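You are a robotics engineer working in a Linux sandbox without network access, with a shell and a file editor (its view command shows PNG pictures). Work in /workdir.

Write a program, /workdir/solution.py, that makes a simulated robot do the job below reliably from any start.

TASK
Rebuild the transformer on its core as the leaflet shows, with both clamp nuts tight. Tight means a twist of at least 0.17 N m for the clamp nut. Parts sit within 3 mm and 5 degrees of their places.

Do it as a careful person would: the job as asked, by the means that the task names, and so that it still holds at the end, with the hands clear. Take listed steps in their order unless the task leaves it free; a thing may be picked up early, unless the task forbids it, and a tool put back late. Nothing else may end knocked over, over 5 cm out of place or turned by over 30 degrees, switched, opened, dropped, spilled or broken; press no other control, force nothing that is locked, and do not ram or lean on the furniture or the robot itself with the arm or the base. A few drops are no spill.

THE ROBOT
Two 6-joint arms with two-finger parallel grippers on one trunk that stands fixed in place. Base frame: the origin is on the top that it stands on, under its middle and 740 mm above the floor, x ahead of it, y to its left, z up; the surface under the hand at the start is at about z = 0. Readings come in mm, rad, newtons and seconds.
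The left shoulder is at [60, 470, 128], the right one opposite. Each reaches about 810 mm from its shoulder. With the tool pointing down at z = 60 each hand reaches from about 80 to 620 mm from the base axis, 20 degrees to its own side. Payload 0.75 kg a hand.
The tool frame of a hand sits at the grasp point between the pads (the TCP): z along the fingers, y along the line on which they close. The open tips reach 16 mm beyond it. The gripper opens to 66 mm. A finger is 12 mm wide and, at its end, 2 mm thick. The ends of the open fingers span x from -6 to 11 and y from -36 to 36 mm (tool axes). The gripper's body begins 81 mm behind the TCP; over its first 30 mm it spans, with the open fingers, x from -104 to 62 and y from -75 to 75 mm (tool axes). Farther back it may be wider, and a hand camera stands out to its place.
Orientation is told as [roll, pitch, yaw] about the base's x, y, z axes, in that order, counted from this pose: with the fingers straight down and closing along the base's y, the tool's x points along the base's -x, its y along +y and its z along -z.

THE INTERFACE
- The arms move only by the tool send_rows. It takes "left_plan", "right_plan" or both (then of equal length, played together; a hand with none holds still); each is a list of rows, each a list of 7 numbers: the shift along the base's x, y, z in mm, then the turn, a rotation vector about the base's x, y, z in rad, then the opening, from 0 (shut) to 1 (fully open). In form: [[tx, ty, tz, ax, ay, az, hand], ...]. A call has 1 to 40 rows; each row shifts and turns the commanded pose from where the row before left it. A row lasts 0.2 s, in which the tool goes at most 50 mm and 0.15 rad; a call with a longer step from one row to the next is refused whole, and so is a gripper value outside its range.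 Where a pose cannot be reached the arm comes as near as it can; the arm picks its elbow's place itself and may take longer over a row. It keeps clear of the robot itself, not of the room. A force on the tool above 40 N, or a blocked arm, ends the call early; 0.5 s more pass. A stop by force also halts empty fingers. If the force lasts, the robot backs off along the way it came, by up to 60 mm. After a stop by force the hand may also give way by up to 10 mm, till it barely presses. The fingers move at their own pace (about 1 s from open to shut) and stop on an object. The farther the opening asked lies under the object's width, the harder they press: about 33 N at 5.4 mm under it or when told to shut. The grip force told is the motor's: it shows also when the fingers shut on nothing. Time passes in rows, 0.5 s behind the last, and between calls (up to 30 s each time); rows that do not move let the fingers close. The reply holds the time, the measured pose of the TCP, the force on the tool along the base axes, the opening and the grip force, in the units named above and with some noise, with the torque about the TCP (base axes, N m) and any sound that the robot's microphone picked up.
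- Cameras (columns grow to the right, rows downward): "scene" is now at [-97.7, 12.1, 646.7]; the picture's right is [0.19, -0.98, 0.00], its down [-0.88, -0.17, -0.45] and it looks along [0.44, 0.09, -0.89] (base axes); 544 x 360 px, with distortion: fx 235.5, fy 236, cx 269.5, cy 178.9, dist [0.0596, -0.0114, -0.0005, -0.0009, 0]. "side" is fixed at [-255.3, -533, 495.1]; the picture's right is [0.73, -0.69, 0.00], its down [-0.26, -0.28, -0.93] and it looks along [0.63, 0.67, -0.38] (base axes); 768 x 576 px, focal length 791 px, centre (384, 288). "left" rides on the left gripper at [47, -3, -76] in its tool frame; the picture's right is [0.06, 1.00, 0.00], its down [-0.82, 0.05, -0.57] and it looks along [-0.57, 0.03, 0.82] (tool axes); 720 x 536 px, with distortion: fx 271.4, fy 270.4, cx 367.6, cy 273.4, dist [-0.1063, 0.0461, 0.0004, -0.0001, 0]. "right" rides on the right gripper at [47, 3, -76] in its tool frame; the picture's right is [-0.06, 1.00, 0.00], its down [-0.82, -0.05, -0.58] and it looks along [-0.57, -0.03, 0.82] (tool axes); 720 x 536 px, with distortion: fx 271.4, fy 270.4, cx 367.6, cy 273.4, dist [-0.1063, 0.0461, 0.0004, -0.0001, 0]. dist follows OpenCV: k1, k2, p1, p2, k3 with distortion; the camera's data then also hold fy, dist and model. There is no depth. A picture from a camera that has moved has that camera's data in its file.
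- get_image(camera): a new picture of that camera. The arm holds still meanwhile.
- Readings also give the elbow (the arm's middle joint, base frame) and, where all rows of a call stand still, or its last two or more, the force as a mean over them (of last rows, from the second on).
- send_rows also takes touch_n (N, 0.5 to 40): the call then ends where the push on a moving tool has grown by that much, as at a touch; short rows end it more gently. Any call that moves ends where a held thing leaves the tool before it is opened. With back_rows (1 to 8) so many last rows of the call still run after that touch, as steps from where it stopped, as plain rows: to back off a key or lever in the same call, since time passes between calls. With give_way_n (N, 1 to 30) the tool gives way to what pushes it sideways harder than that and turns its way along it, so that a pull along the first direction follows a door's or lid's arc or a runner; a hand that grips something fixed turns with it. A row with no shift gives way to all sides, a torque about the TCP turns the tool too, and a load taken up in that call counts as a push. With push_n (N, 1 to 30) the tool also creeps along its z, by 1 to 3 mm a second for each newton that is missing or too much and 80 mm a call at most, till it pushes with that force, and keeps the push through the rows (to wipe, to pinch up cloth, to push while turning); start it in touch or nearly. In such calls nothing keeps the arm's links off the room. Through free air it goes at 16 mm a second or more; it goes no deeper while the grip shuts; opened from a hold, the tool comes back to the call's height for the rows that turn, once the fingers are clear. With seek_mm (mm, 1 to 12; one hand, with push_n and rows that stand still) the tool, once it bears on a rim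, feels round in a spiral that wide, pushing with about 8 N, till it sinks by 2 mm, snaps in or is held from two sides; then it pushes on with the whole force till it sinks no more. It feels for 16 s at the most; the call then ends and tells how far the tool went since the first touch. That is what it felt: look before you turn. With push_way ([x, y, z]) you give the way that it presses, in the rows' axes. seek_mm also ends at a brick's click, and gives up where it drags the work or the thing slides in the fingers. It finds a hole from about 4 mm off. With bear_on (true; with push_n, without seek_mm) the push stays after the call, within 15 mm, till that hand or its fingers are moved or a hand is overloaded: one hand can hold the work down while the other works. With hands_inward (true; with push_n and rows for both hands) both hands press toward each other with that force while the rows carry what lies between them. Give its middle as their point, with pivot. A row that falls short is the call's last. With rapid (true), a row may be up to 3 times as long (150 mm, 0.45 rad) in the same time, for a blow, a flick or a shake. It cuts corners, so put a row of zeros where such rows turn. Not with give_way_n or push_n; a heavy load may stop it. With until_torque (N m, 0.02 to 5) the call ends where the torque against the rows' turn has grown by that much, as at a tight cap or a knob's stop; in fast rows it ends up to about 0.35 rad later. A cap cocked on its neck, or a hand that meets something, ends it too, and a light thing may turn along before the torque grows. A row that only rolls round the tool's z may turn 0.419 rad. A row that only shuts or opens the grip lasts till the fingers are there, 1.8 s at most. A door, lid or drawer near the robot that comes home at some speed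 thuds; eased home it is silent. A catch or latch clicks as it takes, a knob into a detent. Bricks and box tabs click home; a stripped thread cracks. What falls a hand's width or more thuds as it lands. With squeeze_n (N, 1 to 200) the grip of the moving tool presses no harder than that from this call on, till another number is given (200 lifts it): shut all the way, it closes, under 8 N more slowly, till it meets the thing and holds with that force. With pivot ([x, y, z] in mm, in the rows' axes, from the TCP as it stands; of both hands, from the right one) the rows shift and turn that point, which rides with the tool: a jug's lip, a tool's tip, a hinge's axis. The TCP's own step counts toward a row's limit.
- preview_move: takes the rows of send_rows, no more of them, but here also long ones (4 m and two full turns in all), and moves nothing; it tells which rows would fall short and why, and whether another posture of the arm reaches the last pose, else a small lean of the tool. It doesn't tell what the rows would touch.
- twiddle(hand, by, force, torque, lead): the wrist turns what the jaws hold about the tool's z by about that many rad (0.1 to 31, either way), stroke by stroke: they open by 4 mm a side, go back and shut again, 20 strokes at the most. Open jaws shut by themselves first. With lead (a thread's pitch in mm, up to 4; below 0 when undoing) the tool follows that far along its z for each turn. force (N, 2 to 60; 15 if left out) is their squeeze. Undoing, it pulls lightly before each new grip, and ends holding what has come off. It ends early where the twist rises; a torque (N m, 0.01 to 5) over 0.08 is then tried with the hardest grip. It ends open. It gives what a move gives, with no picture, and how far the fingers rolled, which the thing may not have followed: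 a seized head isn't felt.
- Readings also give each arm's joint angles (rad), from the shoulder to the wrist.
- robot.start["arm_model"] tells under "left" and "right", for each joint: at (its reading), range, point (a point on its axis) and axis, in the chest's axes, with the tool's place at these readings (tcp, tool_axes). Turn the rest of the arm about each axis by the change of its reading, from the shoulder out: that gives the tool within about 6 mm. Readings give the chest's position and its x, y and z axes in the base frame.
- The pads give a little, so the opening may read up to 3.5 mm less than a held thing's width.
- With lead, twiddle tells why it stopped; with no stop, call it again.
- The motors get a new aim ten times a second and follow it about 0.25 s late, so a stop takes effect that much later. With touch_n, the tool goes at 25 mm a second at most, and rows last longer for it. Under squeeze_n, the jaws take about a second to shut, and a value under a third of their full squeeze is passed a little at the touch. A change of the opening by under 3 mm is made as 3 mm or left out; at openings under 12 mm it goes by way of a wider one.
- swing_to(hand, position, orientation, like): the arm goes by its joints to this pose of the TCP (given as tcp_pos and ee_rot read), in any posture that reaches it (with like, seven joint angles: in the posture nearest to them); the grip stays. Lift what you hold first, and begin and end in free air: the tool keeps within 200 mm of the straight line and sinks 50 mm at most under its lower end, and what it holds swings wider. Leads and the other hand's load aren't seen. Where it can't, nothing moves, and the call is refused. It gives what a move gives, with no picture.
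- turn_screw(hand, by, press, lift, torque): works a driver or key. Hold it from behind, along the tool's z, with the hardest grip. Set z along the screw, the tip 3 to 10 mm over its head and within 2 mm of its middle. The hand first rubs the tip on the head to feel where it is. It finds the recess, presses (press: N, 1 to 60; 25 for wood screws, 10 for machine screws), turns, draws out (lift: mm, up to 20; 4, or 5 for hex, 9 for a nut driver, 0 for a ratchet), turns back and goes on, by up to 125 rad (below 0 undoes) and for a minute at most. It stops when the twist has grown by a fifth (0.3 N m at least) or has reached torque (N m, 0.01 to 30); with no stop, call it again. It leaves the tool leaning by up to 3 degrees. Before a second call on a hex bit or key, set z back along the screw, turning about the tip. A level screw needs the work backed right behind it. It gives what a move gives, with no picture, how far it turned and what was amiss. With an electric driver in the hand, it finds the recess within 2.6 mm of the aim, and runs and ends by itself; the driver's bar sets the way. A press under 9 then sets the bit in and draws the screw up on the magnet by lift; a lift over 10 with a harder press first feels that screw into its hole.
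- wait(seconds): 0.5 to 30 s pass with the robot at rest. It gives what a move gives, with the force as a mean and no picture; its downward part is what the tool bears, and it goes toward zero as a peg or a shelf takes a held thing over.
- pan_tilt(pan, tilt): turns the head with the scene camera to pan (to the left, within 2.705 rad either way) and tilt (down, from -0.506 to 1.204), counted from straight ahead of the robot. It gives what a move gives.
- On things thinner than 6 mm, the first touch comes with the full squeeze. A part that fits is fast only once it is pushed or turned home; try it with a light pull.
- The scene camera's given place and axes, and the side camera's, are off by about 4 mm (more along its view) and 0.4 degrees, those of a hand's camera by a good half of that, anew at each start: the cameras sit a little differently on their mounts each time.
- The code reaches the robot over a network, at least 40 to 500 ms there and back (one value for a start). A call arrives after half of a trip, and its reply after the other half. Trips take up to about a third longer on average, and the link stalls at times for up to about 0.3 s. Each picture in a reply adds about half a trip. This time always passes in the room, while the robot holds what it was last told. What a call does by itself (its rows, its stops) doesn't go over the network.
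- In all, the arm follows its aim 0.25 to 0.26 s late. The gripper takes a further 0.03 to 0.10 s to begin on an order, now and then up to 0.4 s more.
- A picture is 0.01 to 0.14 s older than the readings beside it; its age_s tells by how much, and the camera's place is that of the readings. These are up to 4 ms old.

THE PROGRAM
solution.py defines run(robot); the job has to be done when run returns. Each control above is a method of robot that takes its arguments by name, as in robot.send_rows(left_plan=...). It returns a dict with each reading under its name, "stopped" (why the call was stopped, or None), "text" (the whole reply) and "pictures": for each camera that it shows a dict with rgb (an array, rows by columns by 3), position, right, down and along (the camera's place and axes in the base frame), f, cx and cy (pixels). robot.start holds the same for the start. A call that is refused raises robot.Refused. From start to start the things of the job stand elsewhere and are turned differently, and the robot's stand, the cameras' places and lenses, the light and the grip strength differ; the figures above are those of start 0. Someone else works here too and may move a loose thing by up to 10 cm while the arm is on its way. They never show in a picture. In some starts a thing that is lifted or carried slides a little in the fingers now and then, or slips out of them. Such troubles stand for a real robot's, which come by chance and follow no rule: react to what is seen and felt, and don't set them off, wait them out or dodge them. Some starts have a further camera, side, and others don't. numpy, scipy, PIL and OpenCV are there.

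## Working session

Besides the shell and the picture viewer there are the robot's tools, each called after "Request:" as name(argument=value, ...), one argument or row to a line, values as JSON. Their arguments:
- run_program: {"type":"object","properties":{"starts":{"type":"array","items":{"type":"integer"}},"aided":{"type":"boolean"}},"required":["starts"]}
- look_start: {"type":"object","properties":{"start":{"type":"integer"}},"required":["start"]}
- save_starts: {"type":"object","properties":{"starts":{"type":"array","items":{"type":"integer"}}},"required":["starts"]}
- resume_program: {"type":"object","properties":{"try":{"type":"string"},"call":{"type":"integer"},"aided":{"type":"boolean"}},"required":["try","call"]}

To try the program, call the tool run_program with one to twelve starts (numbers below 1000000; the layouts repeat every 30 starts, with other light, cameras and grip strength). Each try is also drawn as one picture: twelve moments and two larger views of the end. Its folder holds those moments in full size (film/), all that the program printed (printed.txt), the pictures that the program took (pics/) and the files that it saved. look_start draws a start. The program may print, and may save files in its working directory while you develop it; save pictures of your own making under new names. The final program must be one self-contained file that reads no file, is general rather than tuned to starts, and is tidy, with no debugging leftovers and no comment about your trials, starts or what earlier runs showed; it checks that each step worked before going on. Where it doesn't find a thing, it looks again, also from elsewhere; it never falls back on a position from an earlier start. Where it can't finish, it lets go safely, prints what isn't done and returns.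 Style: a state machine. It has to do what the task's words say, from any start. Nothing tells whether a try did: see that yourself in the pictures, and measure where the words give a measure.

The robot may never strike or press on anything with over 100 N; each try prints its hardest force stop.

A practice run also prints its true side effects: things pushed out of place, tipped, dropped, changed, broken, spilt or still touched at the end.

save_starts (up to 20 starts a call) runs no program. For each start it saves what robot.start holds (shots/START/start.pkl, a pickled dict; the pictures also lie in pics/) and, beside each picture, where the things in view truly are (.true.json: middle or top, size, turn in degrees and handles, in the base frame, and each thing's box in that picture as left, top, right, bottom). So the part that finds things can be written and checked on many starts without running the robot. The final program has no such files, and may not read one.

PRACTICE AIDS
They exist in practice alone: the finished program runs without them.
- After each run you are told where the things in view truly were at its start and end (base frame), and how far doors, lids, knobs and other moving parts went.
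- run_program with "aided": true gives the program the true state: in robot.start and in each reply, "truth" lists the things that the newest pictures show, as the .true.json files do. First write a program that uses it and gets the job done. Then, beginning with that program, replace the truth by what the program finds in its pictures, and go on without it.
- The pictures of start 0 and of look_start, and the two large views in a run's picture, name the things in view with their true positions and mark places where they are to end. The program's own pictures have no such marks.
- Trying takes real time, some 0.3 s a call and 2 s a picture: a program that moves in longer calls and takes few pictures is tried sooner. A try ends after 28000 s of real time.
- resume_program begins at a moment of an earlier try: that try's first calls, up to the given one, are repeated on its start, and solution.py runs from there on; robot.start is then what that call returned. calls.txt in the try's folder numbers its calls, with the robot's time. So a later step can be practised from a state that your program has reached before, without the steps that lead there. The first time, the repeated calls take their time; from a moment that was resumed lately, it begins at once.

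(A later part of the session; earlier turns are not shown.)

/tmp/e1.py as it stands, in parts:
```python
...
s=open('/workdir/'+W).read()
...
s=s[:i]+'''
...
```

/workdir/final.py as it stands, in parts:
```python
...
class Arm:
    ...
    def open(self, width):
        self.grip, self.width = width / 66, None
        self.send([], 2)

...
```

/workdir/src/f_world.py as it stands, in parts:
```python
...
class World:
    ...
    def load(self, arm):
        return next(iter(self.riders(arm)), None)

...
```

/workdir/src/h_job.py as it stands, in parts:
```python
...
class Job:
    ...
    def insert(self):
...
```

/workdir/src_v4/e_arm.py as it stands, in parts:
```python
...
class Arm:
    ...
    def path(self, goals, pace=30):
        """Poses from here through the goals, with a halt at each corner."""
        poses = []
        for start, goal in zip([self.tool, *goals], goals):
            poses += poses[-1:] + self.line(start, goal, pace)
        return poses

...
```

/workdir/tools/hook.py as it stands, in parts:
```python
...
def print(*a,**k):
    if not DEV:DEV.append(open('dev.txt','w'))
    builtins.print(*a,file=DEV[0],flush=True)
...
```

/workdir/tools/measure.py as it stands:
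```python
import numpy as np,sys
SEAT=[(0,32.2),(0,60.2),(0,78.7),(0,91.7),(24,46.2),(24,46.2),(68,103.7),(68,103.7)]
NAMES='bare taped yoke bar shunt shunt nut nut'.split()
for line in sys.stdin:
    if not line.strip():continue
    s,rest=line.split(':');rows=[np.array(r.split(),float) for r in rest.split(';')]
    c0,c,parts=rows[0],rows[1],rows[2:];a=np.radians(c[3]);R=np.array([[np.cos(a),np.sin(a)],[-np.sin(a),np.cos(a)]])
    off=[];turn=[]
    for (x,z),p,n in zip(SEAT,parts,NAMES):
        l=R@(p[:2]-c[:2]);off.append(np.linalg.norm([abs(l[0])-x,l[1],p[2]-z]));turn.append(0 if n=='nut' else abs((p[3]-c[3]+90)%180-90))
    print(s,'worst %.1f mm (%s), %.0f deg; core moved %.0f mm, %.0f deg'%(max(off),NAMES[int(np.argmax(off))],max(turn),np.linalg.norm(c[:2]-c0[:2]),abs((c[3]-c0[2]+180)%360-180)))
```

View /workdir/runs/050_start76/film.png

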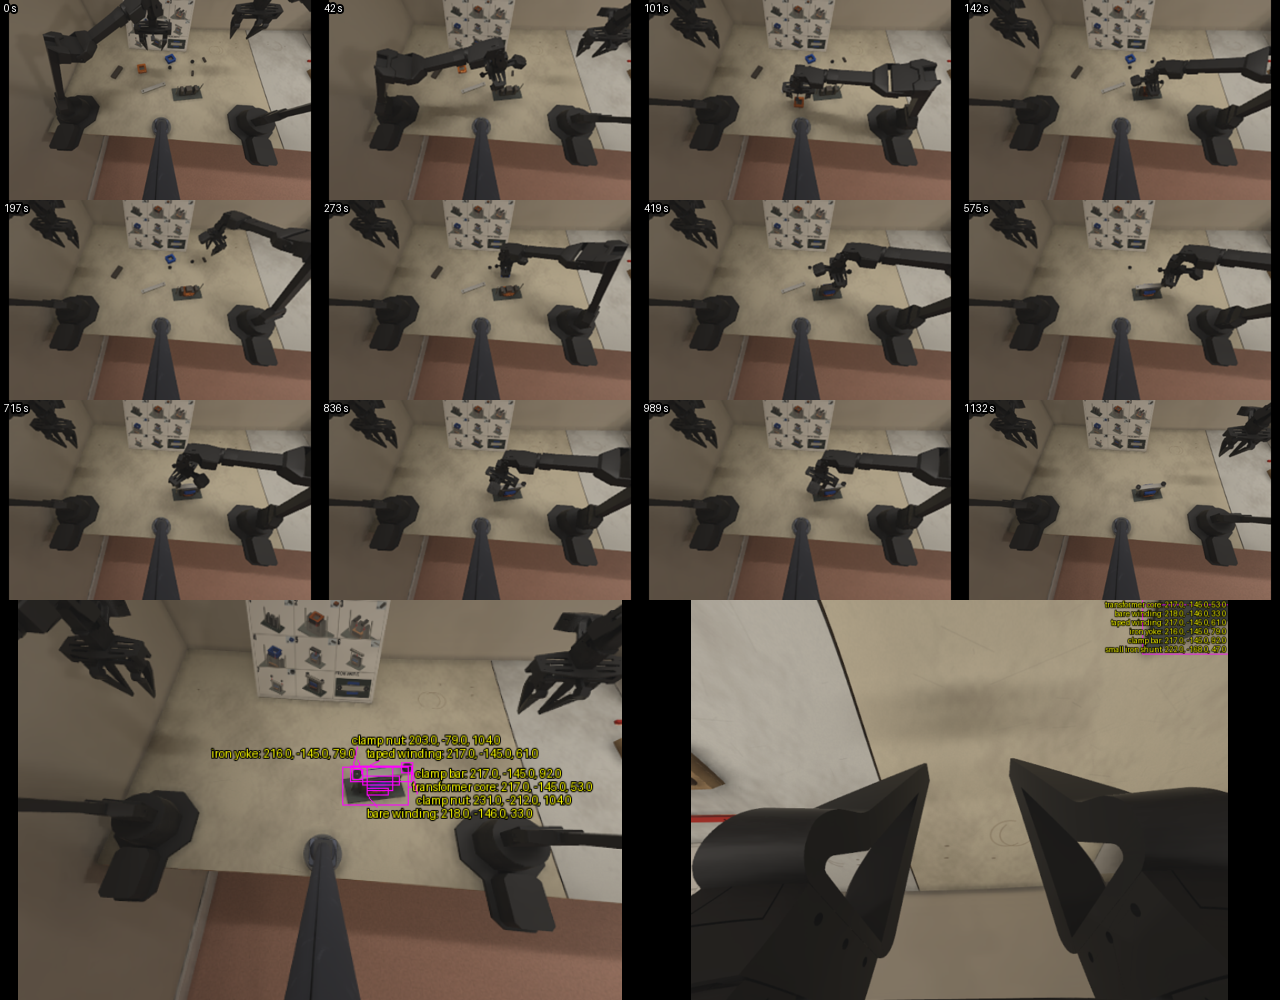

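Request:
run_program(
  starts=[88,89,90,91,92,93,94,95,96,97,98,99],
)

```text
start 88: the program ran to its end; ended at 1030 s after 749 calls; force stops 0; side effects: none; picture: runs/051_start88/film.png
truly, at the start (base frame, mm): transformer core middle [367.0, 69.0, 53.0], turned -81.0 degrees; bare winding middle [473.0, 91.0, 10.0], turned 99.0 degrees; taped winding middle [460.0, -190.0, 10.0], turned -126.0 degrees; iron yoke middle [301.0, 262.0, 8.0], turned -64.0 degrees; clamp bar middle [225.0, 110.0, 5.0], turned -80.0 degrees; small iron shunt middle [263.0, -37.0, 5.0], turned -46.0 degrees; small iron shunt middle [250.0, -130.0, 5.0], turned 148.0 degrees; clamp nut middle [380.0, 226.0, 7.0], turned 55.0 degrees; clamp nut middle [338.0, -80.0, 7.0], turned -2.0 degrees; leaflet middle [643.0, 69.0, 133.0], turned -95.0 degrees
truly, at the end (base frame, mm): transformer core middle [327.0, 94.0, 53.0], turned -87.0 degrees; bare winding middle [327.0, 93.0, 33.0], turned 94.0 degrees; taped winding middle [327.0, 93.0, 61.0], turned 94.0 degrees; iron yoke middle [328.0, 93.0, 79.0], turned -87.0 degrees; clamp bar middle [328.0, 93.0, 92.0], turned -87.0 degrees; small iron shunt middle [328.0, 69.0, 47.0], turned -86.0 degrees; small iron shunt middle [326.0, 118.0, 47.0], turned -86.0 degrees; clamp nut middle [331.0, 26.0, 104.0], turned 97.0 degrees; clamp nut middle [323.0, 162.0, 104.0], turned -127.0 degrees
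the bare winding rests on the rim
the shunt rests on the rim
TAKE: the taped winding isn't where it was
Done: all parts are seated and both nuts are tight.

start 89: the program ran to its end; ended at 1546 s after 1056 calls; force stops 0; side effects: none; picture: runs/051_start89/film.png
truly, at the start (base frame, mm): transformer core middle [413.0, 17.0, 53.0], turned -11.0 degrees; bare winding middle [284.0, 289.0, 10.0], turned -179.0 degrees; taped winding middle [454.0, -191.0, 10.0], turned -178.0 degrees; iron yoke middle [352.0, 169.0, 8.0], turned 85.0 degrees; clamp bar middle [454.0, 179.0, 5.0], turned -72.0 degrees; small iron shunt middle [196.0, 18.0, 5.0], turned 68.0 degrees; small iron shunt middle [277.0, -57.0, 5.0], turned 25.0 degrees; clamp nut middle [438.0, -115.0, 7.0], turned -77.0 degrees; clamp nut middle [322.0, -178.0, 7.0], turned -42.0 degrees; leaflet middle [671.0, 75.0, 133.0], turned -90.0 degrees
truly, at the end (base frame, mm): transformer core middle [365.0, 64.0, 53.0], turned 19.0 degrees; bare winding middle [365.0, 63.0, 33.0], turned -162.0 degrees; taped winding middle [366.0, 64.0, 61.0], turned -161.0 degrees; iron yoke middle [366.0, 65.0, 79.0], turned -162.0 degrees; clamp bar middle [366.0, 64.0, 92.0], turned 19.0 degrees; small iron shunt middle [343.0, 57.0, 47.0], turned -162.0 degrees; small iron shunt middle [389.0, 72.0, 47.0], turned -162.0 degrees; clamp nut middle [430.0, 86.0, 104.0], turned 131.0 degrees; clamp nut middle [301.0, 42.0, 104.0], turned 1.0 degrees
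CARRY: the core isn't where it was
TIGHTEN: the nut doesn't hold 0.17 N m
Done: all parts are seated and both nuts are tight.

start 90: the program ran to its end; ended at 1529 s after 853 calls; force stops 0; side effects: none; picture: runs/051_start90/film.png
truly, at the start (base frame, mm): transformer core middle [378.0, 6.0, 53.0], turned -99.0 degrees; bare winding middle [185.0, 239.0, 10.0], turned -40.0 degrees; taped winding middle [203.0, 6.0, 10.0], turned 174.0 degrees; iron yoke middle [364.0, 213.0, 8.0], turned -132.0 degrees; clamp bar middle [468.0, 90.0, 5.0], turned -90.0 degrees; small iron shunt middle [260.0, 122.0, 5.0], turned 100.0 degrees; small iron shunt middle [440.0, -139.0, 5.0], turned -158.0 degrees; clamp nut middle [443.0, -211.0, 7.0], turned 48.0 degrees; clamp nut middle [257.0, -84.0, 7.0], turned -138.0 degrees; leaflet middle [665.0, 39.0, 133.0], turned -89.0 degrees
truly, at the end (base frame, mm): transformer core middle [362.0, 26.0, 53.0], turned -94.0 degrees; bare winding middle [362.0, 26.0, 33.0], turned -94.0 degrees; taped winding middle [361.0, 26.0, 61.0], turned 87.0 degrees; iron yoke middle [361.0, 26.0, 79.0], turned 86.0 degrees; clamp bar middle [361.0, 26.0, 92.0], turned -93.0 degrees; small iron shunt middle [361.0, 1.0, 47.0], turned 87.0 degrees; small iron shunt middle [363.0, 49.0, 47.0], turned -94.0 degrees; clamp nut middle [366.0, 94.0, 104.0], turned 151.0 degrees; clamp nut middle [357.0, -42.0, 104.0], turned -176.0 degrees
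CARRY: the part slipped out of the fingers
SET_DOWN: the part slipped out of the fingers
Done: all parts are seated and both nuts are tight.

start 91: the program ran to its end; ended at 1027 s after 703 calls; force stops 0; side effects: none; picture: runs/051_start91/film.png
truly, at the start (base frame, mm): transformer core middle [229.0, 151.0, 53.0], turned -100.0 degrees; bare winding middle [452.0, 261.0, 10.0], turned -57.0 degrees; taped winding middle [228.0, -154.0, 10.0], turned 176.0 degrees; iron yoke middle [361.0, 118.0, 8.0], turned 75.0 degrees; clamp bar middle [484.0, 21.0, 5.0], turned 116.0 degrees; small iron shunt middle [491.0, -163.0, 5.0], turned 134.0 degrees; small iron shunt middle [406.0, -157.0, 5.0], turned 158.0 degrees; clamp nut middle [400.0, -22.0, 7.0], turned -3.0 degrees; clamp nut middle [287.0, -83.0, 7.0], turned -119.0 degrees; leaflet middle [671.0, 47.0, 133.0], turned -90.0 degrees
truly, at the end (base frame, mm): transformer core middle [225.0, 152.0, 53.0], turned -101.0 degrees; bare winding middle [225.0, 152.0, 33.0], turned -101.0 degrees; taped winding middle [225.0, 152.0, 61.0], turned -101.0 degrees; iron yoke middle [224.0, 151.0, 79.0], turned 79.0 degrees; clamp bar middle [224.0, 152.0, 92.0], turned -101.0 degrees; small iron shunt middle [230.0, 175.0, 47.0], turned -101.0 degrees; small iron shunt middle [221.0, 127.0, 47.0], turned -101.0 degrees; clamp nut middle [238.0, 218.0, 104.0], turned -59.0 degrees; clamp nut middle [212.0, 85.0, 104.0], turned -68.0 degrees
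Done: all parts are seated and both nuts are tight.

start 92: the program ran to its end; ended at 1050 s after 652 calls; force stops 0; side effects: none; picture: runs/051_start92/film.png
truly, at the start (base frame, mm): transformer core middle [299.0, 0.0, 53.0], turned -21.0 degrees; bare winding middle [289.0, 270.0, 10.0], turned 89.0 degrees; taped winding middle [325.0, -157.0, 10.0], turned 153.0 degrees; iron yoke middle [413.0, 276.0, 8.0], turned 43.0 degrees; clamp bar middle [464.0, 48.0, 5.0], turned -84.0 degrees; small iron shunt middle [317.0, -267.0, 5.0], turned -66.0 degrees; small iron shunt middle [514.0, -195.0, 5.0], turned -131.0 degrees; clamp nut middle [335.0, 198.0, 7.0], turned -46.0 degrees; clamp nut middle [233.0, -109.0, 7.0], turned -4.0 degrees; leaflet middle [654.0, 57.0, 133.0], turned -88.0 degrees
truly, at the end (base frame, mm): transformer core middle [299.0, -1.0, 53.0], turned -26.0 degrees; bare winding middle [299.0, -1.0, 33.0], turned 154.0 degrees; taped winding middle [299.0, -1.0, 61.0], turned 154.0 degrees; iron yoke middle [299.0, -2.0, 79.0], turned -26.0 degrees; clamp bar middle [299.0, -2.0, 92.0], turned 154.0 degrees; small iron shunt middle [278.0, 10.0, 47.0], turned -26.0 degrees; small iron shunt middle [321.0, -12.0, 47.0], turned 153.0 degrees; clamp nut middle [238.0, 29.0, 104.0], turned 161.0 degrees; clamp nut middle [360.0, -31.0, 104.0], turned -59.0 degrees
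TAKE: the shunt isn't where it was
Done: all parts are seated and both nuts are tight.

start 93: the program ran to its end; ended at 1087 s after 633 calls; force stops 0; side effects: none; picture: runs/051_start93/film.png
truly, at the start (base frame, mm): transformer core middle [301.0, 23.0, 53.0], turned -178.0 degrees; bare winding middle [376.0, 168.0, 10.0], turned -32.0 degrees; taped winding middle [389.0, -149.0, 10.0], turned -169.0 degrees; iron yoke middle [530.0, 16.0, 8.0], turned 82.0 degrees; clamp bar middle [444.0, 21.0, 5.0], turned -94.0 degrees; small iron shunt middle [259.0, -252.0, 5.0], turned 104.0 degrees; small iron shunt middle [483.0, -103.0, 5.0], turned 54.0 degrees; clamp nut middle [227.0, 102.0, 7.0], turned -104.0 degrees; clamp nut middle [152.0, 16.0, 7.0], turned -13.0 degrees; leaflet middle [676.0, 102.0, 133.0], turned -88.0 degrees
truly, at the end (base frame, mm): transformer core middle [303.0, 32.0, 53.0], turned -172.0 degrees; bare winding middle [303.0, 33.0, 33.0], turned 8.0 degrees; taped winding middle [304.0, 33.0, 61.0], turned -172.0 degrees; iron yoke middle [303.0, 32.0, 79.0], turned -171.0 degrees; clamp bar middle [304.0, 32.0, 92.0], turned -172.0 degrees; small iron shunt middle [280.0, 29.0, 47.0], turned 8.0 degrees; small iron shunt middle [328.0, 37.0, 47.0], turned 8.0 degrees; clamp nut middle [236.0, 23.0, 104.0], turned -123.0 degrees; clamp nut middle [370.0, 42.0, 104.0], turned 3.0 degrees
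TAKE: the shunt isn't where it was
Done: all parts are seated and both nuts are tight.

start 94: the program ran to its end; ended at 1018 s after 715 calls; force stops 0; side effects: none; picture: runs/051_start94/film.png
truly, at the start (base frame, mm): transformer core middle [119.0, 184.0, 53.0], turned 154.0 degrees; bare winding middle [332.0, 239.0, 10.0], turned -144.0 degrees; taped winding middle [243.0, -172.0, 10.0], turned -27.0 degrees; iron yoke middle [142.0, 14.0, 8.0], turned -112.0 degrees; clamp bar middle [379.0, 58.0, 5.0], turned -99.0 degrees; small iron shunt middle [56.0, -87.0, 5.0], turned 60.0 degrees; small iron shunt middle [304.0, -73.0, 5.0], turned -122.0 degrees; clamp nut middle [404.0, 206.0, 7.0], turned 82.0 degrees; clamp nut middle [389.0, -207.0, 7.0], turned -54.0 degrees; leaflet middle [538.0, 57.0, 133.0], turned -90.0 degrees
truly, at the end (base frame, mm): transformer core middle [117.0, 163.0, 53.0], turned 158.0 degrees; bare winding middle [117.0, 164.0, 33.0], turned 158.0 degrees; taped winding middle [117.0, 163.0, 61.0], turned 158.0 degrees; iron yoke middle [118.0, 162.0, 79.0], turned -22.0 degrees; clamp bar middle [118.0, 163.0, 92.0], turned -22.0 degrees; small iron shunt middle [96.0, 172.0, 47.0], turned -22.0 degrees; small iron shunt middle [141.0, 155.0, 47.0], turned 158.0 degrees; clamp nut middle [180.0, 138.0, 104.0], turned 24.0 degrees; clamp nut middle [54.0, 189.0, 104.0], turned 162.0 degrees
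TAKE: the bare winding isn't where it was
Done: all parts are seated and both nuts are tight.

start 95: the program ran to its end; ended at 1245 s after 673 calls; force stops 0; side effects: none; picture: runs/051_start95/film.png
truly, at the start (base frame, mm): transformer core middle [391.0, 15.0, 53.0], turned 81.0 degrees; bare winding middle [419.0, 222.0, 10.0], turned 86.0 degrees; taped winding middle [202.0, -103.0, 10.0], turned -105.0 degrees; iron yoke middle [290.0, 232.0, 8.0], turned 137.0 degrees; clamp bar middle [523.0, 203.0, 5.0], turned 93.0 degrees; small iron shunt middle [284.0, -103.0, 5.0], turned 82.0 degrees; small iron shunt middle [358.0, -303.0, 5.0], turned 152.0 degrees; clamp nut middle [223.0, 62.0, 7.0], turned -82.0 degrees; clamp nut middle [419.0, -242.0, 7.0], turned -168.0 degrees; leaflet middle [605.0, -137.0, 133.0], turned -87.0 degrees
truly, at the end (base frame, mm): transformer core middle [367.0, 36.0, 53.0], turned 84.0 degrees; bare winding middle [367.0, 35.0, 33.0], turned 83.0 degrees; taped winding middle [367.0, 36.0, 61.0], turned 84.0 degrees; iron yoke middle [366.0, 35.0, 79.0], turned 84.0 degrees; clamp bar middle [367.0, 36.0, 92.0], turned 83.0 degrees; small iron shunt middle [364.0, 12.0, 47.0], turned 84.0 degrees; small iron shunt middle [370.0, 59.0, 47.0], turned 84.0 degrees; clamp nut middle [375.0, 103.0, 104.0], turned 143.0 degrees; clamp nut middle [359.0, -32.0, 104.0], turned -154.0 degrees; leaflet middle [605.0, -137.0, 133.0], turned -87.0 degrees
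Done: all parts are seated and both nuts are tight.

start 96: the program ran to its end; ended at 1356 s after 854 calls; force stops 2, the hardest at 53 N; side effects: none; picture: runs/051_start96/film.png
truly, at the start (base frame, mm): transformer core middle [214.0, 305.0, 53.0], turned -61.0 degrees; bare winding middle [94.0, 158.0, 10.0], turned 177.0 degrees; taped winding middle [340.0, -61.0, 10.0], turned 146.0 degrees; iron yoke middle [222.0, -42.0, 8.0], turned 14.0 degrees; clamp bar middle [321.0, -232.0, 5.0], turned -31.0 degrees; small iron shunt middle [185.0, -247.0, 5.0], turned -179.0 degrees; small iron shunt middle [110.0, -26.0, 5.0], turned -118.0 degrees; clamp nut middle [71.0, -116.0, 7.0], turned 129.0 degrees; clamp nut middle [326.0, 99.0, 7.0], turned -65.0 degrees; leaflet middle [516.0, 81.0, 133.0], turned -90.0 degrees
truly, at the end (base frame, mm): transformer core middle [322.0, 255.0, 53.0], turned -83.0 degrees; bare winding middle [322.0, 254.0, 33.0], turned 97.0 degrees; taped winding middle [322.0, 255.0, 61.0], turned 97.0 degrees; iron yoke middle [321.0, 254.0, 79.0], turned -84.0 degrees; clamp bar middle [322.0, 256.0, 92.0], turned -83.0 degrees; small iron shunt middle [325.0, 231.0, 47.0], turned 97.0 degrees; small iron shunt middle [320.0, 278.0, 47.0], turned -83.0 degrees; clamp nut middle [313.0, 323.0, 104.0], turned 52.0 degrees; clamp nut middle [330.0, 188.0, 104.0], turned -82.0 degrees; leaflet middle [516.0, 81.0, 133.0], turned -90.0 degrees
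SLIDE: the left hand met something
TAKE: the taped winding isn't where it was
CARRY: the core isn't where it was
the clamp bar rests on the rim
INSERT: the core isn't where it was
RECOVER: the part slipped out of the fingers
IDENTIFY: the right hand met something
Done: all parts are seated and both nuts are tight.

start 97: the program ran to its end; ended at 1380 s after 809 calls; force stops 0; side effects: none; picture: runs/051_start97/film.png
truly, at the start (base frame, mm): transformer core middle [388.0, 51.0, 53.0], turned 91.0 degrees; bare winding middle [347.0, 229.0, 10.0], turned 132.0 degrees; taped winding middle [496.0, 103.0, 10.0], turned -167.0 degrees; iron yoke middle [374.0, -107.0, 8.0], turned 101.0 degrees; clamp bar middle [166.0, -40.0, 5.0], turned 76.0 degrees; small iron shunt middle [421.0, -209.0, 5.0], turned -159.0 degrees; small iron shunt middle [276.0, 108.0, 5.0], turned 148.0 degrees; clamp nut middle [497.0, -5.0, 7.0], turned 108.0 degrees; clamp nut middle [430.0, -86.0, 7.0], turned 107.0 degrees; leaflet middle [664.0, 44.0, 133.0], turned -90.0 degrees
truly, at the end (base frame, mm): transformer core middle [347.0, 48.0, 53.0], turned 82.0 degrees; bare winding middle [347.0, 47.0, 33.0], turned 82.0 degrees; taped winding middle [347.0, 47.0, 61.0], turned 82.0 degrees; iron yoke middle [347.0, 47.0, 79.0], turned 82.0 degrees; clamp bar middle [347.0, 47.0, 92.0], turned 82.0 degrees; small iron shunt middle [350.0, 71.0, 47.0], turned 82.0 degrees; small iron shunt middle [343.0, 24.0, 47.0], turned 82.0 degrees; clamp nut middle [357.0, 115.0, 104.0], turned -31.0 degrees; clamp nut middle [337.0, -20.0, 104.0], turned 64.0 degrees
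TAKE: the shunt isn't where it was
Done: all parts are seated and both nuts are tight.

start 98: the program ran to its end; ended at 1116 s after 702 calls; force stops 0; side effects: none; picture: runs/051_start98/film.png
truly, at the start (base frame, mm): transformer core middle [360.0, 44.0, 53.0], turned -93.0 degrees; bare winding middle [376.0, 274.0, 10.0], turned 159.0 degrees; taped winding middle [216.0, -112.0, 10.0], turned -54.0 degrees; iron yoke middle [254.0, 190.0, 8.0], turned -26.0 degrees; clamp bar middle [477.0, 46.0, 5.0], turned -89.0 degrees; small iron shunt middle [274.0, 97.0, 5.0], turned 153.0 degrees; small iron shunt middle [309.0, -76.0, 5.0], turned 81.0 degrees; clamp nut middle [364.0, -88.0, 7.0], turned 2.0 degrees; clamp nut middle [475.0, -121.0, 7.0], turned 12.0 degrees; leaflet middle [632.0, 119.0, 133.0], turned -85.0 degrees
truly, at the end (base frame, mm): transformer core middle [356.0, 42.0, 53.0], turned -94.0 degrees; bare winding middle [356.0, 43.0, 33.0], turned 86.0 degrees; taped winding middle [356.0, 43.0, 61.0], turned 86.0 degrees; iron yoke middle [356.0, 42.0, 79.0], turned -94.0 degrees; clamp bar middle [357.0, 42.0, 92.0], turned -94.0 degrees; small iron shunt middle [355.0, 18.0, 47.0], turned 86.0 degrees; small iron shunt middle [358.0, 66.0, 47.0], turned -94.0 degrees; clamp nut middle [361.0, 110.0, 104.0], turned -136.0 degrees; clamp nut middle [352.0, -25.0, 104.0], turned 21.0 degrees
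Done: all parts are seated and both nuts are tight.

start 99: the program ran to its end; ended at 1299 s after 825 calls; force stops 0; side effects: none; picture: runs/051_start99/film.png
truly, at the start (base frame, mm): transformer core middle [450.0, 55.0, 53.0], turned -116.0 degrees; bare winding middle [116.0, 131.0, 10.0], turned 14.0 degrees; taped winding middle [324.0, -133.0, 10.0], turned 59.0 degrees; iron yoke middle [305.0, -18.0, 8.0], turned -106.0 degrees; clamp bar middle [140.0, -95.0, 5.0], turned 9.0 degrees; small iron shunt middle [180.0, 26.0, 5.0], turned -15.0 degrees; small iron shunt middle [470.0, -170.0, 5.0], turned -7.0 degrees; clamp nut middle [319.0, 189.0, 7.0], turned -44.0 degrees; clamp nut middle [400.0, -95.0, 7.0], turned -34.0 degrees; leaflet middle [649.0, 88.0, 133.0], turned -92.0 degrees
truly, at the end (base frame, mm): transformer core middle [405.0, 101.0, 53.0], turned -121.0 degrees; bare winding middle [404.0, 101.0, 33.0], turned 59.0 degrees; taped winding middle [404.0, 101.0, 61.0], turned -121.0 degrees; iron yoke middle [405.0, 100.0, 79.0], turned -121.0 degrees; clamp bar middle [405.0, 100.0, 92.0], turned -121.0 degrees; small iron shunt middle [392.0, 79.0, 47.0], turned -121.0 degrees; small iron shunt middle [417.0, 121.0, 47.0], turned 59.0 degrees; clamp nut middle [370.0, 43.0, 104.0], turned -105.0 degrees; clamp nut middle [439.0, 159.0, 104.0], turned -146.0 degrees
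Done: all parts are seated and both nuts are tight.
```

```bash
cd /workdir && cmp solution.py final.py && python tools/measure.py <<'EOF'
88: 367 69 -81; 327 94 53 -87; 327 93 33 94; 327 93 61 94; 328 93 79 -87; 328 93 92 -87; 328 69 47 -86; 326 118 47 -86; 331 26 104 97; 323 162 104 -127
89: 413 17 -11; 365 64 53 19; 365 63 33 -162; 366 64 61 -161; 366 65 79 -162; 366 64 92 19; 343 57 47 -162; 389 72 47 -162; 430 86 104 131; 301 42 104 1
90: 378 6 -99; 362 26 53 -94; 362 26 33 -94; 361 26 61 87; 361 26 79 86; 361 26 92 -93; 361 1 47 87; 363 49 47 -94; 366 94 104 151; 357 -42 104 -176
91: 229 151 -100; 225 152 53 -101; 225 152 33 -101; 225 152 61 -101; 224 151 79 79; 224 152 92 -101; 230 175 47 -101; 221 127 47 -101; 238 218 104 -59; 212 85 104 -68
92: 299 0 -21; 299 -1 53 -26; 299 -1 33 154; 299 -1 61 154; 299 -2 79 -26; 299 -2 92 154; 278 10 47 -26; 321 -12 47 153; 238 29 104 161; 360 -31 104 -59
93: 301 23 -178; 303 32 53 -172; 303 33 33 8; 304 33 61 -172; 303 32 79 -171; 304 32 92 -172; 280 29 47 8; 328 37 47 8; 236 23 104 -123; 370 42 104 3
94: 119 184 154; 117 163 53 158; 117 164 33 158; 117 163 61 158; 118 162 79 -22; 118 163 92 -22; 96 172 47 -22; 141 155 47 158; 180 138 104 24; 54 189 104 162
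95: 391 15 81; 367 36 53 84; 367 35 33 83; 367 36 61 84; 366 35 79 84; 367 36 92 83; 364 12 47 84; 370 59 47 84; 375 103 104 143; 359 -32 104 -154
96: 214 305 -61; 322 255 53 -83; 322 254 33 97; 322 255 61 97; 321 254 79 -84; 322 256 92 -83; 325 231 47 97; 320 278 47 -83; 313 323 104 52; 330 188 104 -82
97: 388 51 91; 347 48 53 82; 347 47 33 82; 347 47 61 82; 347 47 79 82; 347 47 92 82; 350 71 47 82; 343 24 47 82; 357 115 104 -31; 337 -20 104 64
98: 360 44 -93; 356 42 53 -94; 356 43 33 86; 356 43 61 86; 356 42 79 -94; 357 42 92 -94; 355 18 47 86; 358 66 47 -94; 361 110 104 -136; 352 -25 104 21
99: 450 55 -116; 405 101 53 -121; 404 101 33 59; 404 101 61 -121; 405 100 79 -121; 405 100 92 -121; 392 79 47 -121; 417 121 47 59; 370 43 104 -105; 439 159 104 -146
EOF
ls runs/051_start96/film; ls runs/051_start96/pics | wc -l; ls runs/051_start96/pics | head -8; grep -v "s send_rows$\|s get_image$" runs/051_start96/calls.txt | head; cat tools/calls.py
```

```text
88 worst 1.4 mm (yoke), 1 deg; core moved 47 mm, 6 deg
89 worst 1.5 mm (shunt), 1 deg; core moved 67 mm, 30 deg
90 worst 1.5 mm (shunt), 1 deg; core moved 26 mm, 5 deg
91 worst 1.7 mm (shunt), 0 deg; core moved 4 mm, 1 deg
92 worst 1.1 mm (shunt), 1 deg; core moved 1 mm, 5 deg
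93 worst 2.2 mm (shunt), 1 deg; core moved 9 mm, 6 deg
94 worst 2.2 mm (shunt), 0 deg; core moved 21 mm, 4 deg
95 worst 1.4 mm (yoke), 1 deg; core moved 32 mm, 3 deg
96 worst 1.5 mm (shunt), 1 deg; core moved 119 mm, 22 deg
97 worst 1.3 mm (bare), 0 deg; core moved 41 mm, 9 deg
98 worst 1.3 mm (bare), 0 deg; core moved 4 mm, 1 deg
99 worst 1.8 mm (shunt), 0 deg; core moved 64 mm, 5 deg
00_0s.png
01_57s.png
02_88s.png
03_143s.png
04_231s.png
05_363s.png
06_502s.png
07_665s.png
08_824s.png
09_966s.png
10_1129s.png
11_1356s.png
268
000_left.json
000_left.png
000_right.json
000_right.png
000_scene.json
000_scene.png
000_side.json
000_side.png
import sys;sys.path.insert(0,'/workdir/tools')
from dev import *
np.set_printoptions(suppress=True,linewidth=200,precision=2)
L=[x for x in readlog('/workdir/runs/'+sys.argv[1]) if x[0]!='note']
for n in range(int(sys.argv[2]),int(sys.argv[3])+1):
    k,kw,r=L[n]
    if k!='send_rows':print(n,k,kw);continue
    h=[a for a in kw if a.endswith('plan')][0][:-5];P=np.array(kw[h+'_plan'])
    print(n,h,len(P),'rows sum',P[:,:6].sum(0),'->',r[h+'_tcp_pos'],r[h+'_ee_rot'],'F',r[h+'_force'],'q',np.delete(r[h+'_joint angles'],2),r['stopped'],extra(r))
    if len(sys.argv)>4:print(P)
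```

View /workdir/runs/051_start96/film.png

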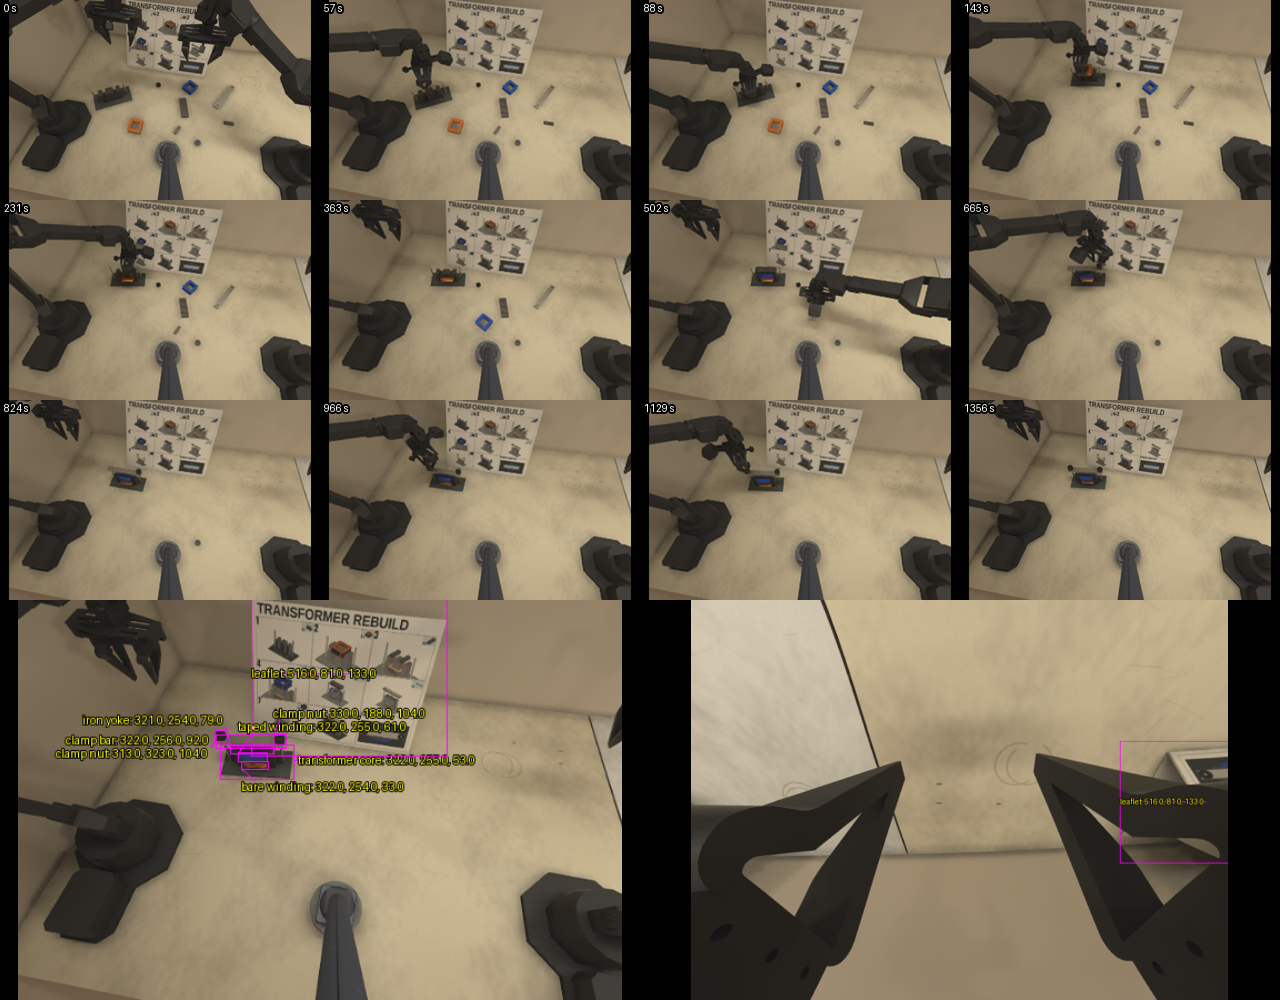

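```bash
cd /workdir/runs/051_start96 && cat pics/$(ls pics | grep right.json | tail -1) | head -c 700; echo; python - <<'EOF'
import json,glob,numpy as np
calls=[l.split() for l in open('calls.txt')]
imgs=[c for c in calls if c[-1]=='get_image']
fs=sorted(f for f in glob.glob('pics/*.json') if not f.startswith('pics/000'))
print(len(imgs),len(fs))
for c,f in zip(imgs,fs):
    d=json.load(open(f))
    t=float(c[1])
    if t<110 or 560<t<830:print(c[0],c[1],f[5:-5],np.round(d['position']).astype(int),np.round(d['along'],2))
EOF
```

```text
{"position": [618.1, -391.8, 241.6], "right": [0.7052, -0.7077, 0.0428], "down": [-0.6074, -0.572, 0.5513], "along": [-0.3657, -0.4148, -0.8332], "f": 271.4, "cx": 367.6, "cy": 273.4, "fy": 270.4, "dist": [-0.1063, 0.0461, 0.0004, -0.0001, 0], "model": "radial", "age_s": 0.041}
130 130
3 8.4 004_scene [-96  12 648] [ 0.46  0.09 -0.88]
5 17.7 007_right [ 278 -148  257] [ 0.35  0.46 -0.82]
7 22.1 009_right [394 -98 242] [-0.42  0.35 -0.84]
9 28.6 012_right [272 -10 236] [ 0.52 -0.31 -0.8 ]
11 33.0 014_right [ 238 -202  242] [ 0.34  0.47 -0.81]
14 39.9 018_left [188 325 264] [ 0.27 -0.25 -0.93]
16 44.4 021_left [159 236 236] [ 0.36  0.51 -0.78]
18 50.8 024_left [272 348 240] [-0.45 -0.36 -0.82]
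20 54.9 026_left [190 323 246] [ 0.29 -0.31 -0.91]
22 57.6 029_left [194 328 220] [ 0.22 -0.39 -0.89]
24 59.6 031_left [192 334 174] [ 0.27 -0.46 -0.85]
35 75.3 045_scene [-96  12 648] [ 0.46  0.09 -0.88]
37 83.5 048_left [205 324 216] [ 0.28 -0.46 -0.84]
39 85.5 050_left [203 333 173] [ 0.31 -0.52 -0.8 ]
49 99.8 063_left [308 292 204] [ 0.1  -0.58 -0.81]
51 102.1 065_left [304 314 213] [ 0.16 -0.58 -0.8 ]
53 104.1 067_left [301 314 173] [ 0.15 -0.58 -0.8 ]
349 561.0 391_left [232 195 155] [-0.25 -0.53 -0.81]
351 563.0 393_left [234 192 114] [-0.26 -0.53 -0.81]
359 574.6 402_left [321 305 230] [ 0.14 -0.58 -0.8 ]
361 577.0 404_left [320 302 214] [ 0.15 -0.58 -0.8 ]
365 581.5 408_left [319 302 205] [ 0.15 -0.58 -0.8 ]
377 595.4 420_left [320 306 209] [ 0.14 -0.58 -0.8 ]
385 604.1 429_left [319 302 203] [ 0.15 -0.58 -0.8 ]
404 626.2 448_left [319 307 226] [ 0.15 -0.59 -0.79]
406 630.8 451_left [294 131 159] [ 0.33 -0.53 -0.78]
408 632.8 453_left [298 132 115] [ 0.33 -0.51 -0.79]
415 642.6 460_left [310 226 226] [ 0.42 -0.44 -0.79]
417 644.6 462_left [309 223 217] [ 0.41 -0.44 -0.8 ]
420 647.7 465_left [310 223 207] [ 0.41 -0.44 -0.8 ]
428 657.3 473_left [311 222 200] [ 0.4  -0.44 -0.81]
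434 668.7 480_left [364 148 222] [-0.24  0.47 -0.85]
449 692.6 495_left [363 146 220] [-0.23  0.48 -0.85]
463 716.8 510_left [357 145 220] [-0.23  0.48 -0.85]
476 738.9 524_left [351 143 218] [-0.22  0.48 -0.85]
486 757.7 534_left [344 142 215] [-0.22  0.48 -0.85]
498 779.8 547_left [344 142 217] [-0.21  0.49 -0.85]
510 801.5 559_left [338 141 217] [-0.21  0.49 -0.85]
525 819.4 574_left [322 141 236] [-0.12  0.53 -0.84]
528 829.0 578_right [  64 -160  158] [ 0.02  0.59 -0.81]
```

```bash
cd /workdir/runs/051_start96 && python - <<'EOF'
import json,glob,numpy as np
calls=[l.split() for l in open('calls.txt')]
imgs=[c for c in calls if c[-1]=='get_image']
fs=sorted(f for f in glob.glob('pics/*.json') if not f.startswith('pics/000'))
for c,f in zip(imgs,fs):
    d=json.load(open(f))
    t=float(c[1])
    if 300<t<560:print(c[0],c[1],f[5:-5],np.round(d['position']).astype(int),np.round(d['along'],2))
print(' | '.join(' '.join(c[:2]) for c in calls[23:50]))
EOF
```

```text
194 300.1 226_left [316 322 170] [ 0.15 -0.56 -0.82]
208 317.2 241_left [315 328 180] [ 0.15 -0.55 -0.82]
211 326.7 245_right [301 -28 163] [ 0.48 -0.33 -0.81]
213 328.9 247_right [301 -27 123] [ 0.48 -0.33 -0.81]
220 344.2 255_right [156  84 129] [-0.29 -0.49 -0.82]
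231 368.2 267_left [140  72 164] [-0.26 -0.55 -0.79]
236 377.9 272_scene [-96  12 648] [ 0.46  0.09 -0.88]
238 386.4 274_left [218  78 164] [-0.25 -0.54 -0.8 ]
240 388.7 276_left [229  80 122] [-0.23 -0.55 -0.8 ]
249 402.2 286_left [319 305 220] [ 0.15 -0.58 -0.8 ]
251 404.6 288_left [320 301 183] [ 0.15 -0.57 -0.81]
261 415.7 298_left [319 301 172] [ 0.16 -0.57 -0.8 ]
273 430.6 311_left [318 306 189] [ 0.15 -0.58 -0.8 ]
275 436.6 313_left [168 -61 160] [ 0.57  0.1  -0.82]
277 438.7 315_left [170 -62 120] [ 0.57  0.12 -0.81]
284 450.4 323_left [321 303 220] [ 0.15 -0.57 -0.81]
286 452.9 325_left [320 302 179] [ 0.16 -0.58 -0.8 ]
289 456.5 328_left [319 302 169] [ 0.15 -0.58 -0.8 ]
302 472.1 341_left [321 299 207] [ 0.14 -0.57 -0.81]
305 479.2 345_right [ 280 -197  154] [ 0.49 -0.32 -0.81]
307 481.3 347_right [ 281 -205  114] [ 0.49 -0.3  -0.82]
314 496.1 354_right [278   4 128] [-0.57  0.02 -0.82]
326 520.3 367_left [170 -11 151] [ 0.59 -0.04 -0.8 ]
328 522.4 369_left [181 -10 115] [ 0.59 -0.03 -0.8 ]
334 532.5 376_left [321 304 233] [ 0.16 -0.57 -0.81]
338 539.1 380_scene [-96  12 648] [ 0.46  0.09 -0.88]
340 545.3 382_left [182 109 129] [ 0.3   0.45 -0.84]
24 59.6 | 25 61.2 | 26 62.5 | 27 63.5 | 28 64.6 | 29 66.2 | 30 68.2 | 31 69.3 | 32 70.6 | 33 72.5 | 34 75.2 | 35 75.3 | 36 83.3 | 37 83.5 | 38 85.3 | 39 85.5 | 40 87.1 | 41 88.4 | 42 89.5 | 43 91.0 | 44 94.5 | 45 95.8 | 46 96.8 | 47 98.1 | 48 99.6 | 49 99.8 | 50 102.0
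```

```bash
cd /workdir/runs/051_start96 && cat printed.txt && python - <<'EOF'
import json,glob,numpy as np
calls=[l.split() for l in open('calls.txt')]
imgs=[c for c in calls if c[-1]=='get_image']
fs=sorted(f for f in glob.glob('pics/*.json') if not f.startswith('pics/000'))
for c,f in zip(imgs,fs):
    d=json.load(open(f))
    t=float(c[1])
    if 828<t<1000:print(c[0],c[1],f[5:-5],np.round(d['position']).astype(int),np.round(d['along'],2))
EOF
```

```text
SLIDE: the left hand met something
TAKE: the taped winding isn't where it was
CARRY: the core isn't where it was
the clamp bar rests on the rim
INSERT: the core isn't where it was
RECOVER: the part slipped out of the fingers
IDENTIFY: the right hand met something
Done: all parts are seated and both nuts are tight.
528 829.0 578_right [  64 -160  158] [ 0.02  0.59 -0.81]
530 831.0 580_right [  67 -160  117] [ 0.01  0.59 -0.8 ]
538 841.4 588_right [148 -63 127] [ 0.02  0.6  -0.8 ]
549 863.6 599_left [132  18 156] [ 0.02 -0.62 -0.78]
551 865.5 601_left [148  17 116] [ 0.03 -0.61 -0.79]
557 876.8 608_left [280 360 229] [ 0.44 -0.41 -0.8 ]
559 879.1 610_left [280 354 214] [ 0.44 -0.41 -0.8 ]
562 882.5 613_left [280 353 205] [ 0.44 -0.4  -0.8 ]
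572 894.5 623_left [283 352 197] [ 0.42 -0.39 -0.82]
576 900.8 627_scene [-96  12 648] [ 0.46  0.09 -0.88]
578 907.5 629_right [ 618 -392  242] [-0.37 -0.41 -0.83]
584 917.2 635_scene [-96  12 648] [ 0.46  0.09 -0.88]
586 923.2 637_left [413 401 228] [-0.46 -0.25 -0.85]
588 928.2 639_left [321 464 225] [ 0.01 -0.57 -0.82]
590 933.4 641_left [221 397 224] [ 0.55 -0.23 -0.8 ]
592 938.7 643_left [242 281 227] [ 0.43  0.38 -0.82]
594 943.7 645_left [350 253 227] [-0.14  0.53 -0.84]
596 960.5 647_left [267 342 259] [ 0.53 -0.25 -0.81]
598 963.0 649_left [266 344 219] [ 0.54 -0.28 -0.79]
612 983.7 664_left [342 289 216] [-0.36  0.41 -0.84]
```

```bash
cd /workdir/runs/051_start96 && python - <<'EOF'
import cv2,numpy as np
a=[cv2.imread('pics/%s.png'%n) for n in ('629_right','623_left','627_scene','376_left')]
a=[cv2.resize(x,(640,476)) for x in a]
cv2.imwrite('/workdir/view/s96.png',np.vstack([np.hstack(a[:2]),np.hstack(a[2:])]))
EOF
sed -n 572,586p calls.txt | tr '\n' '|'
```

```text
572 894.5 s get_image|573 896.4 s send_rows|574 898.3 s send_rows|575 900.6 s send_rows|576 900.8 s get_image|577 907.3 s send_rows|578 907.5 s get_image|579 909.3 s send_rows|580 910.4 s send_rows|581 911.5 s send_rows|582 912.6 s send_rows|583 917.1 s send_rows|584 917.2 s get_image|585 923.0 s send_rows|586 923.2 s get_image|
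```

View /workdir/view/s96.png

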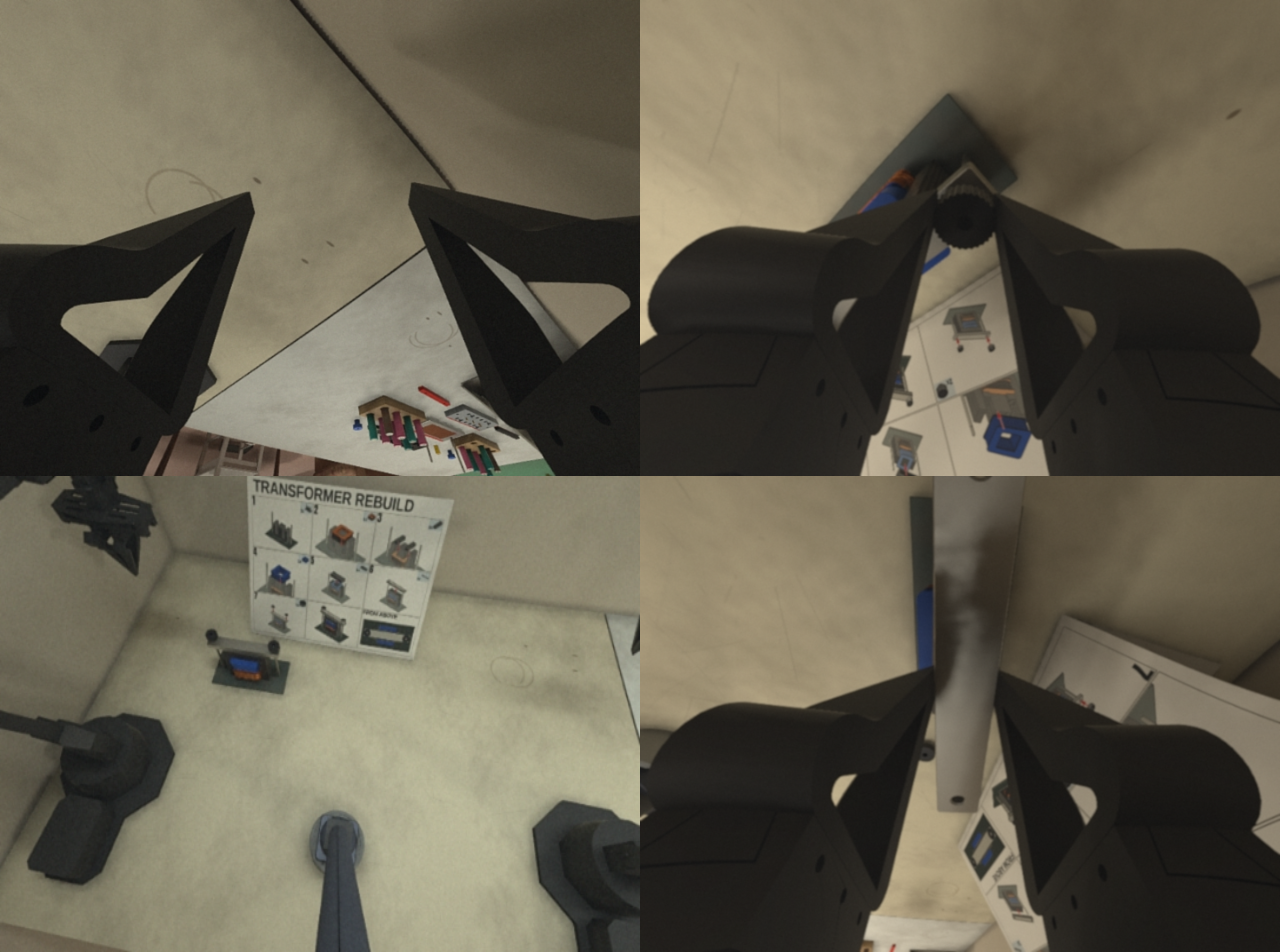

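```bash
cd /workdir && cat > solution.py <<'EOF'
def run(robot):
    s = robot.start
    print(s.get("stopped"))
    print(" | ".join(l for l in s["text"].splitlines() if not l.startswith(("chest", "head")))[:1500])
EOF
python - <<'EOF'
import sys;sys.path.insert(0,'/workdir/tools')
import json,cv2,numpy as np
d=json.load(open('/workdir/runs/051_start96/pics/629_right.json'))
K=np.array([[d['f'],0,d['cx']],[0,d['fy'],d['cy']],[0,0,1]]);R=np.array([d['right'],d['down'],d['along']]).T
for p in [(330,2),(400,85),(460,160),(510,215)]:
    u=cv2.undistortPoints(np.array([[p]],float),K,np.array(d['dist']))[0,0];r=R@np.r_[u,1];o=np.array(d['position']);print((o-r*o[2]/r[2]).round())
EOF
```

```text
[ 649. -341.    0.]
[ 651. -409.   -0.]
[ 651. -487.    0.]
[ 657. -565.    0.]
```

Request:
resume_program(
  try="051_start96",
  call=30,
)

```text
start 96: the program ran to its end; ended at 68 s after 0 calls; force stops 1, the hardest at 40 N; side effects: tf core is still touched; picture: runs/052_start96/film.png
truly, at the start (base frame, mm): transformer core middle [214.0, 305.0, 53.0], turned -61.0 degrees; bare winding middle [94.0, 158.0, 10.0], turned 177.0 degrees; taped winding middle [340.0, -61.0, 10.0], turned 146.0 degrees; iron yoke middle [222.0, -42.0, 8.0], turned 14.0 degrees; clamp bar middle [321.0, -232.0, 5.0], turned -31.0 degrees; small iron shunt middle [185.0, -247.0, 5.0], turned -179.0 degrees; small iron shunt middle [110.0, -26.0, 5.0], turned -118.0 degrees; clamp nut middle [71.0, -116.0, 7.0], turned 129.0 degrees; clamp nut middle [326.0, 99.0, 7.0], turned -65.0 degrees; leaflet middle [516.0, 81.0, 133.0], turned -90.0 degrees
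truly, at the end (base frame, mm): transformer core middle [230.0, 298.0, 53.0], turned -61.0 degrees; bare winding middle [94.0, 158.0, 10.0], turned 177.0 degrees; taped winding middle [340.0, -61.0, 10.0], turned 146.0 degrees; iron yoke middle [222.0, -42.0, 8.0], turned 14.0 degrees; clamp bar middle [321.0, -232.0, 5.0], turned -31.0 degrees; small iron shunt middle [185.0, -247.0, 5.0], turned -179.0 degrees; small iron shunt middle [110.0, -26.0, 5.0], turned -118.0 degrees; clamp nut middle [71.0, -116.0, 7.0], turned 129.0 degrees; clamp nut middle [326.0, 99.0, 7.0], turned -65.0 degrees; leaflet middle [516.0, 81.0, 133.0], turned -90.0 degrees
stopped in row 7 (left hand): the force on the tool passed its limit at 40 N (the readings are from after the stop); the commanded pose is now the measured one
t: 68.2 | left_tcp_pos: [233.2, 281.0, 39.9] | left_ee_rot: [-0.002, 0.012, -1.178] | left_force: [6.5, -6.1, -0.3] | left_wrist_torque: [0.09, -0.04, 0.19] | left_opening: 32.8 | left_finger_force: 31.5 | left_joint angles: [0.831, -0.099, 0.0, 2.37, -0.003, 0.885, -0.344] | left_elbow: [80.1, 448.0, 432.0] | right_tcp_pos: [333.1, -451.8, 232.0] | right_ee_rot: [-0.007, -0.007, 0.039] | right_force: [2.4, 0.2, 1.1] | right_wrist_torque: [-0.05, 0.2, -0.02] | right_opening: 65.9 | right_finger_force: 0.0 | right_joint angles: [0.072, -0.286, 0.0, 1.861, -0.007, 1.562, 0.033] | right_elbow: [32.1, -471.9, 432.9] | left joints allow a turn about the tool's z of: [2.618, -3.316] | stops so far: 1, the hardest at 40 N | stopped in row 7 (left hand): the force on the tool passed its limit at 40 N (the readings are from after the stop); the commanded pose is now the measured one
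```

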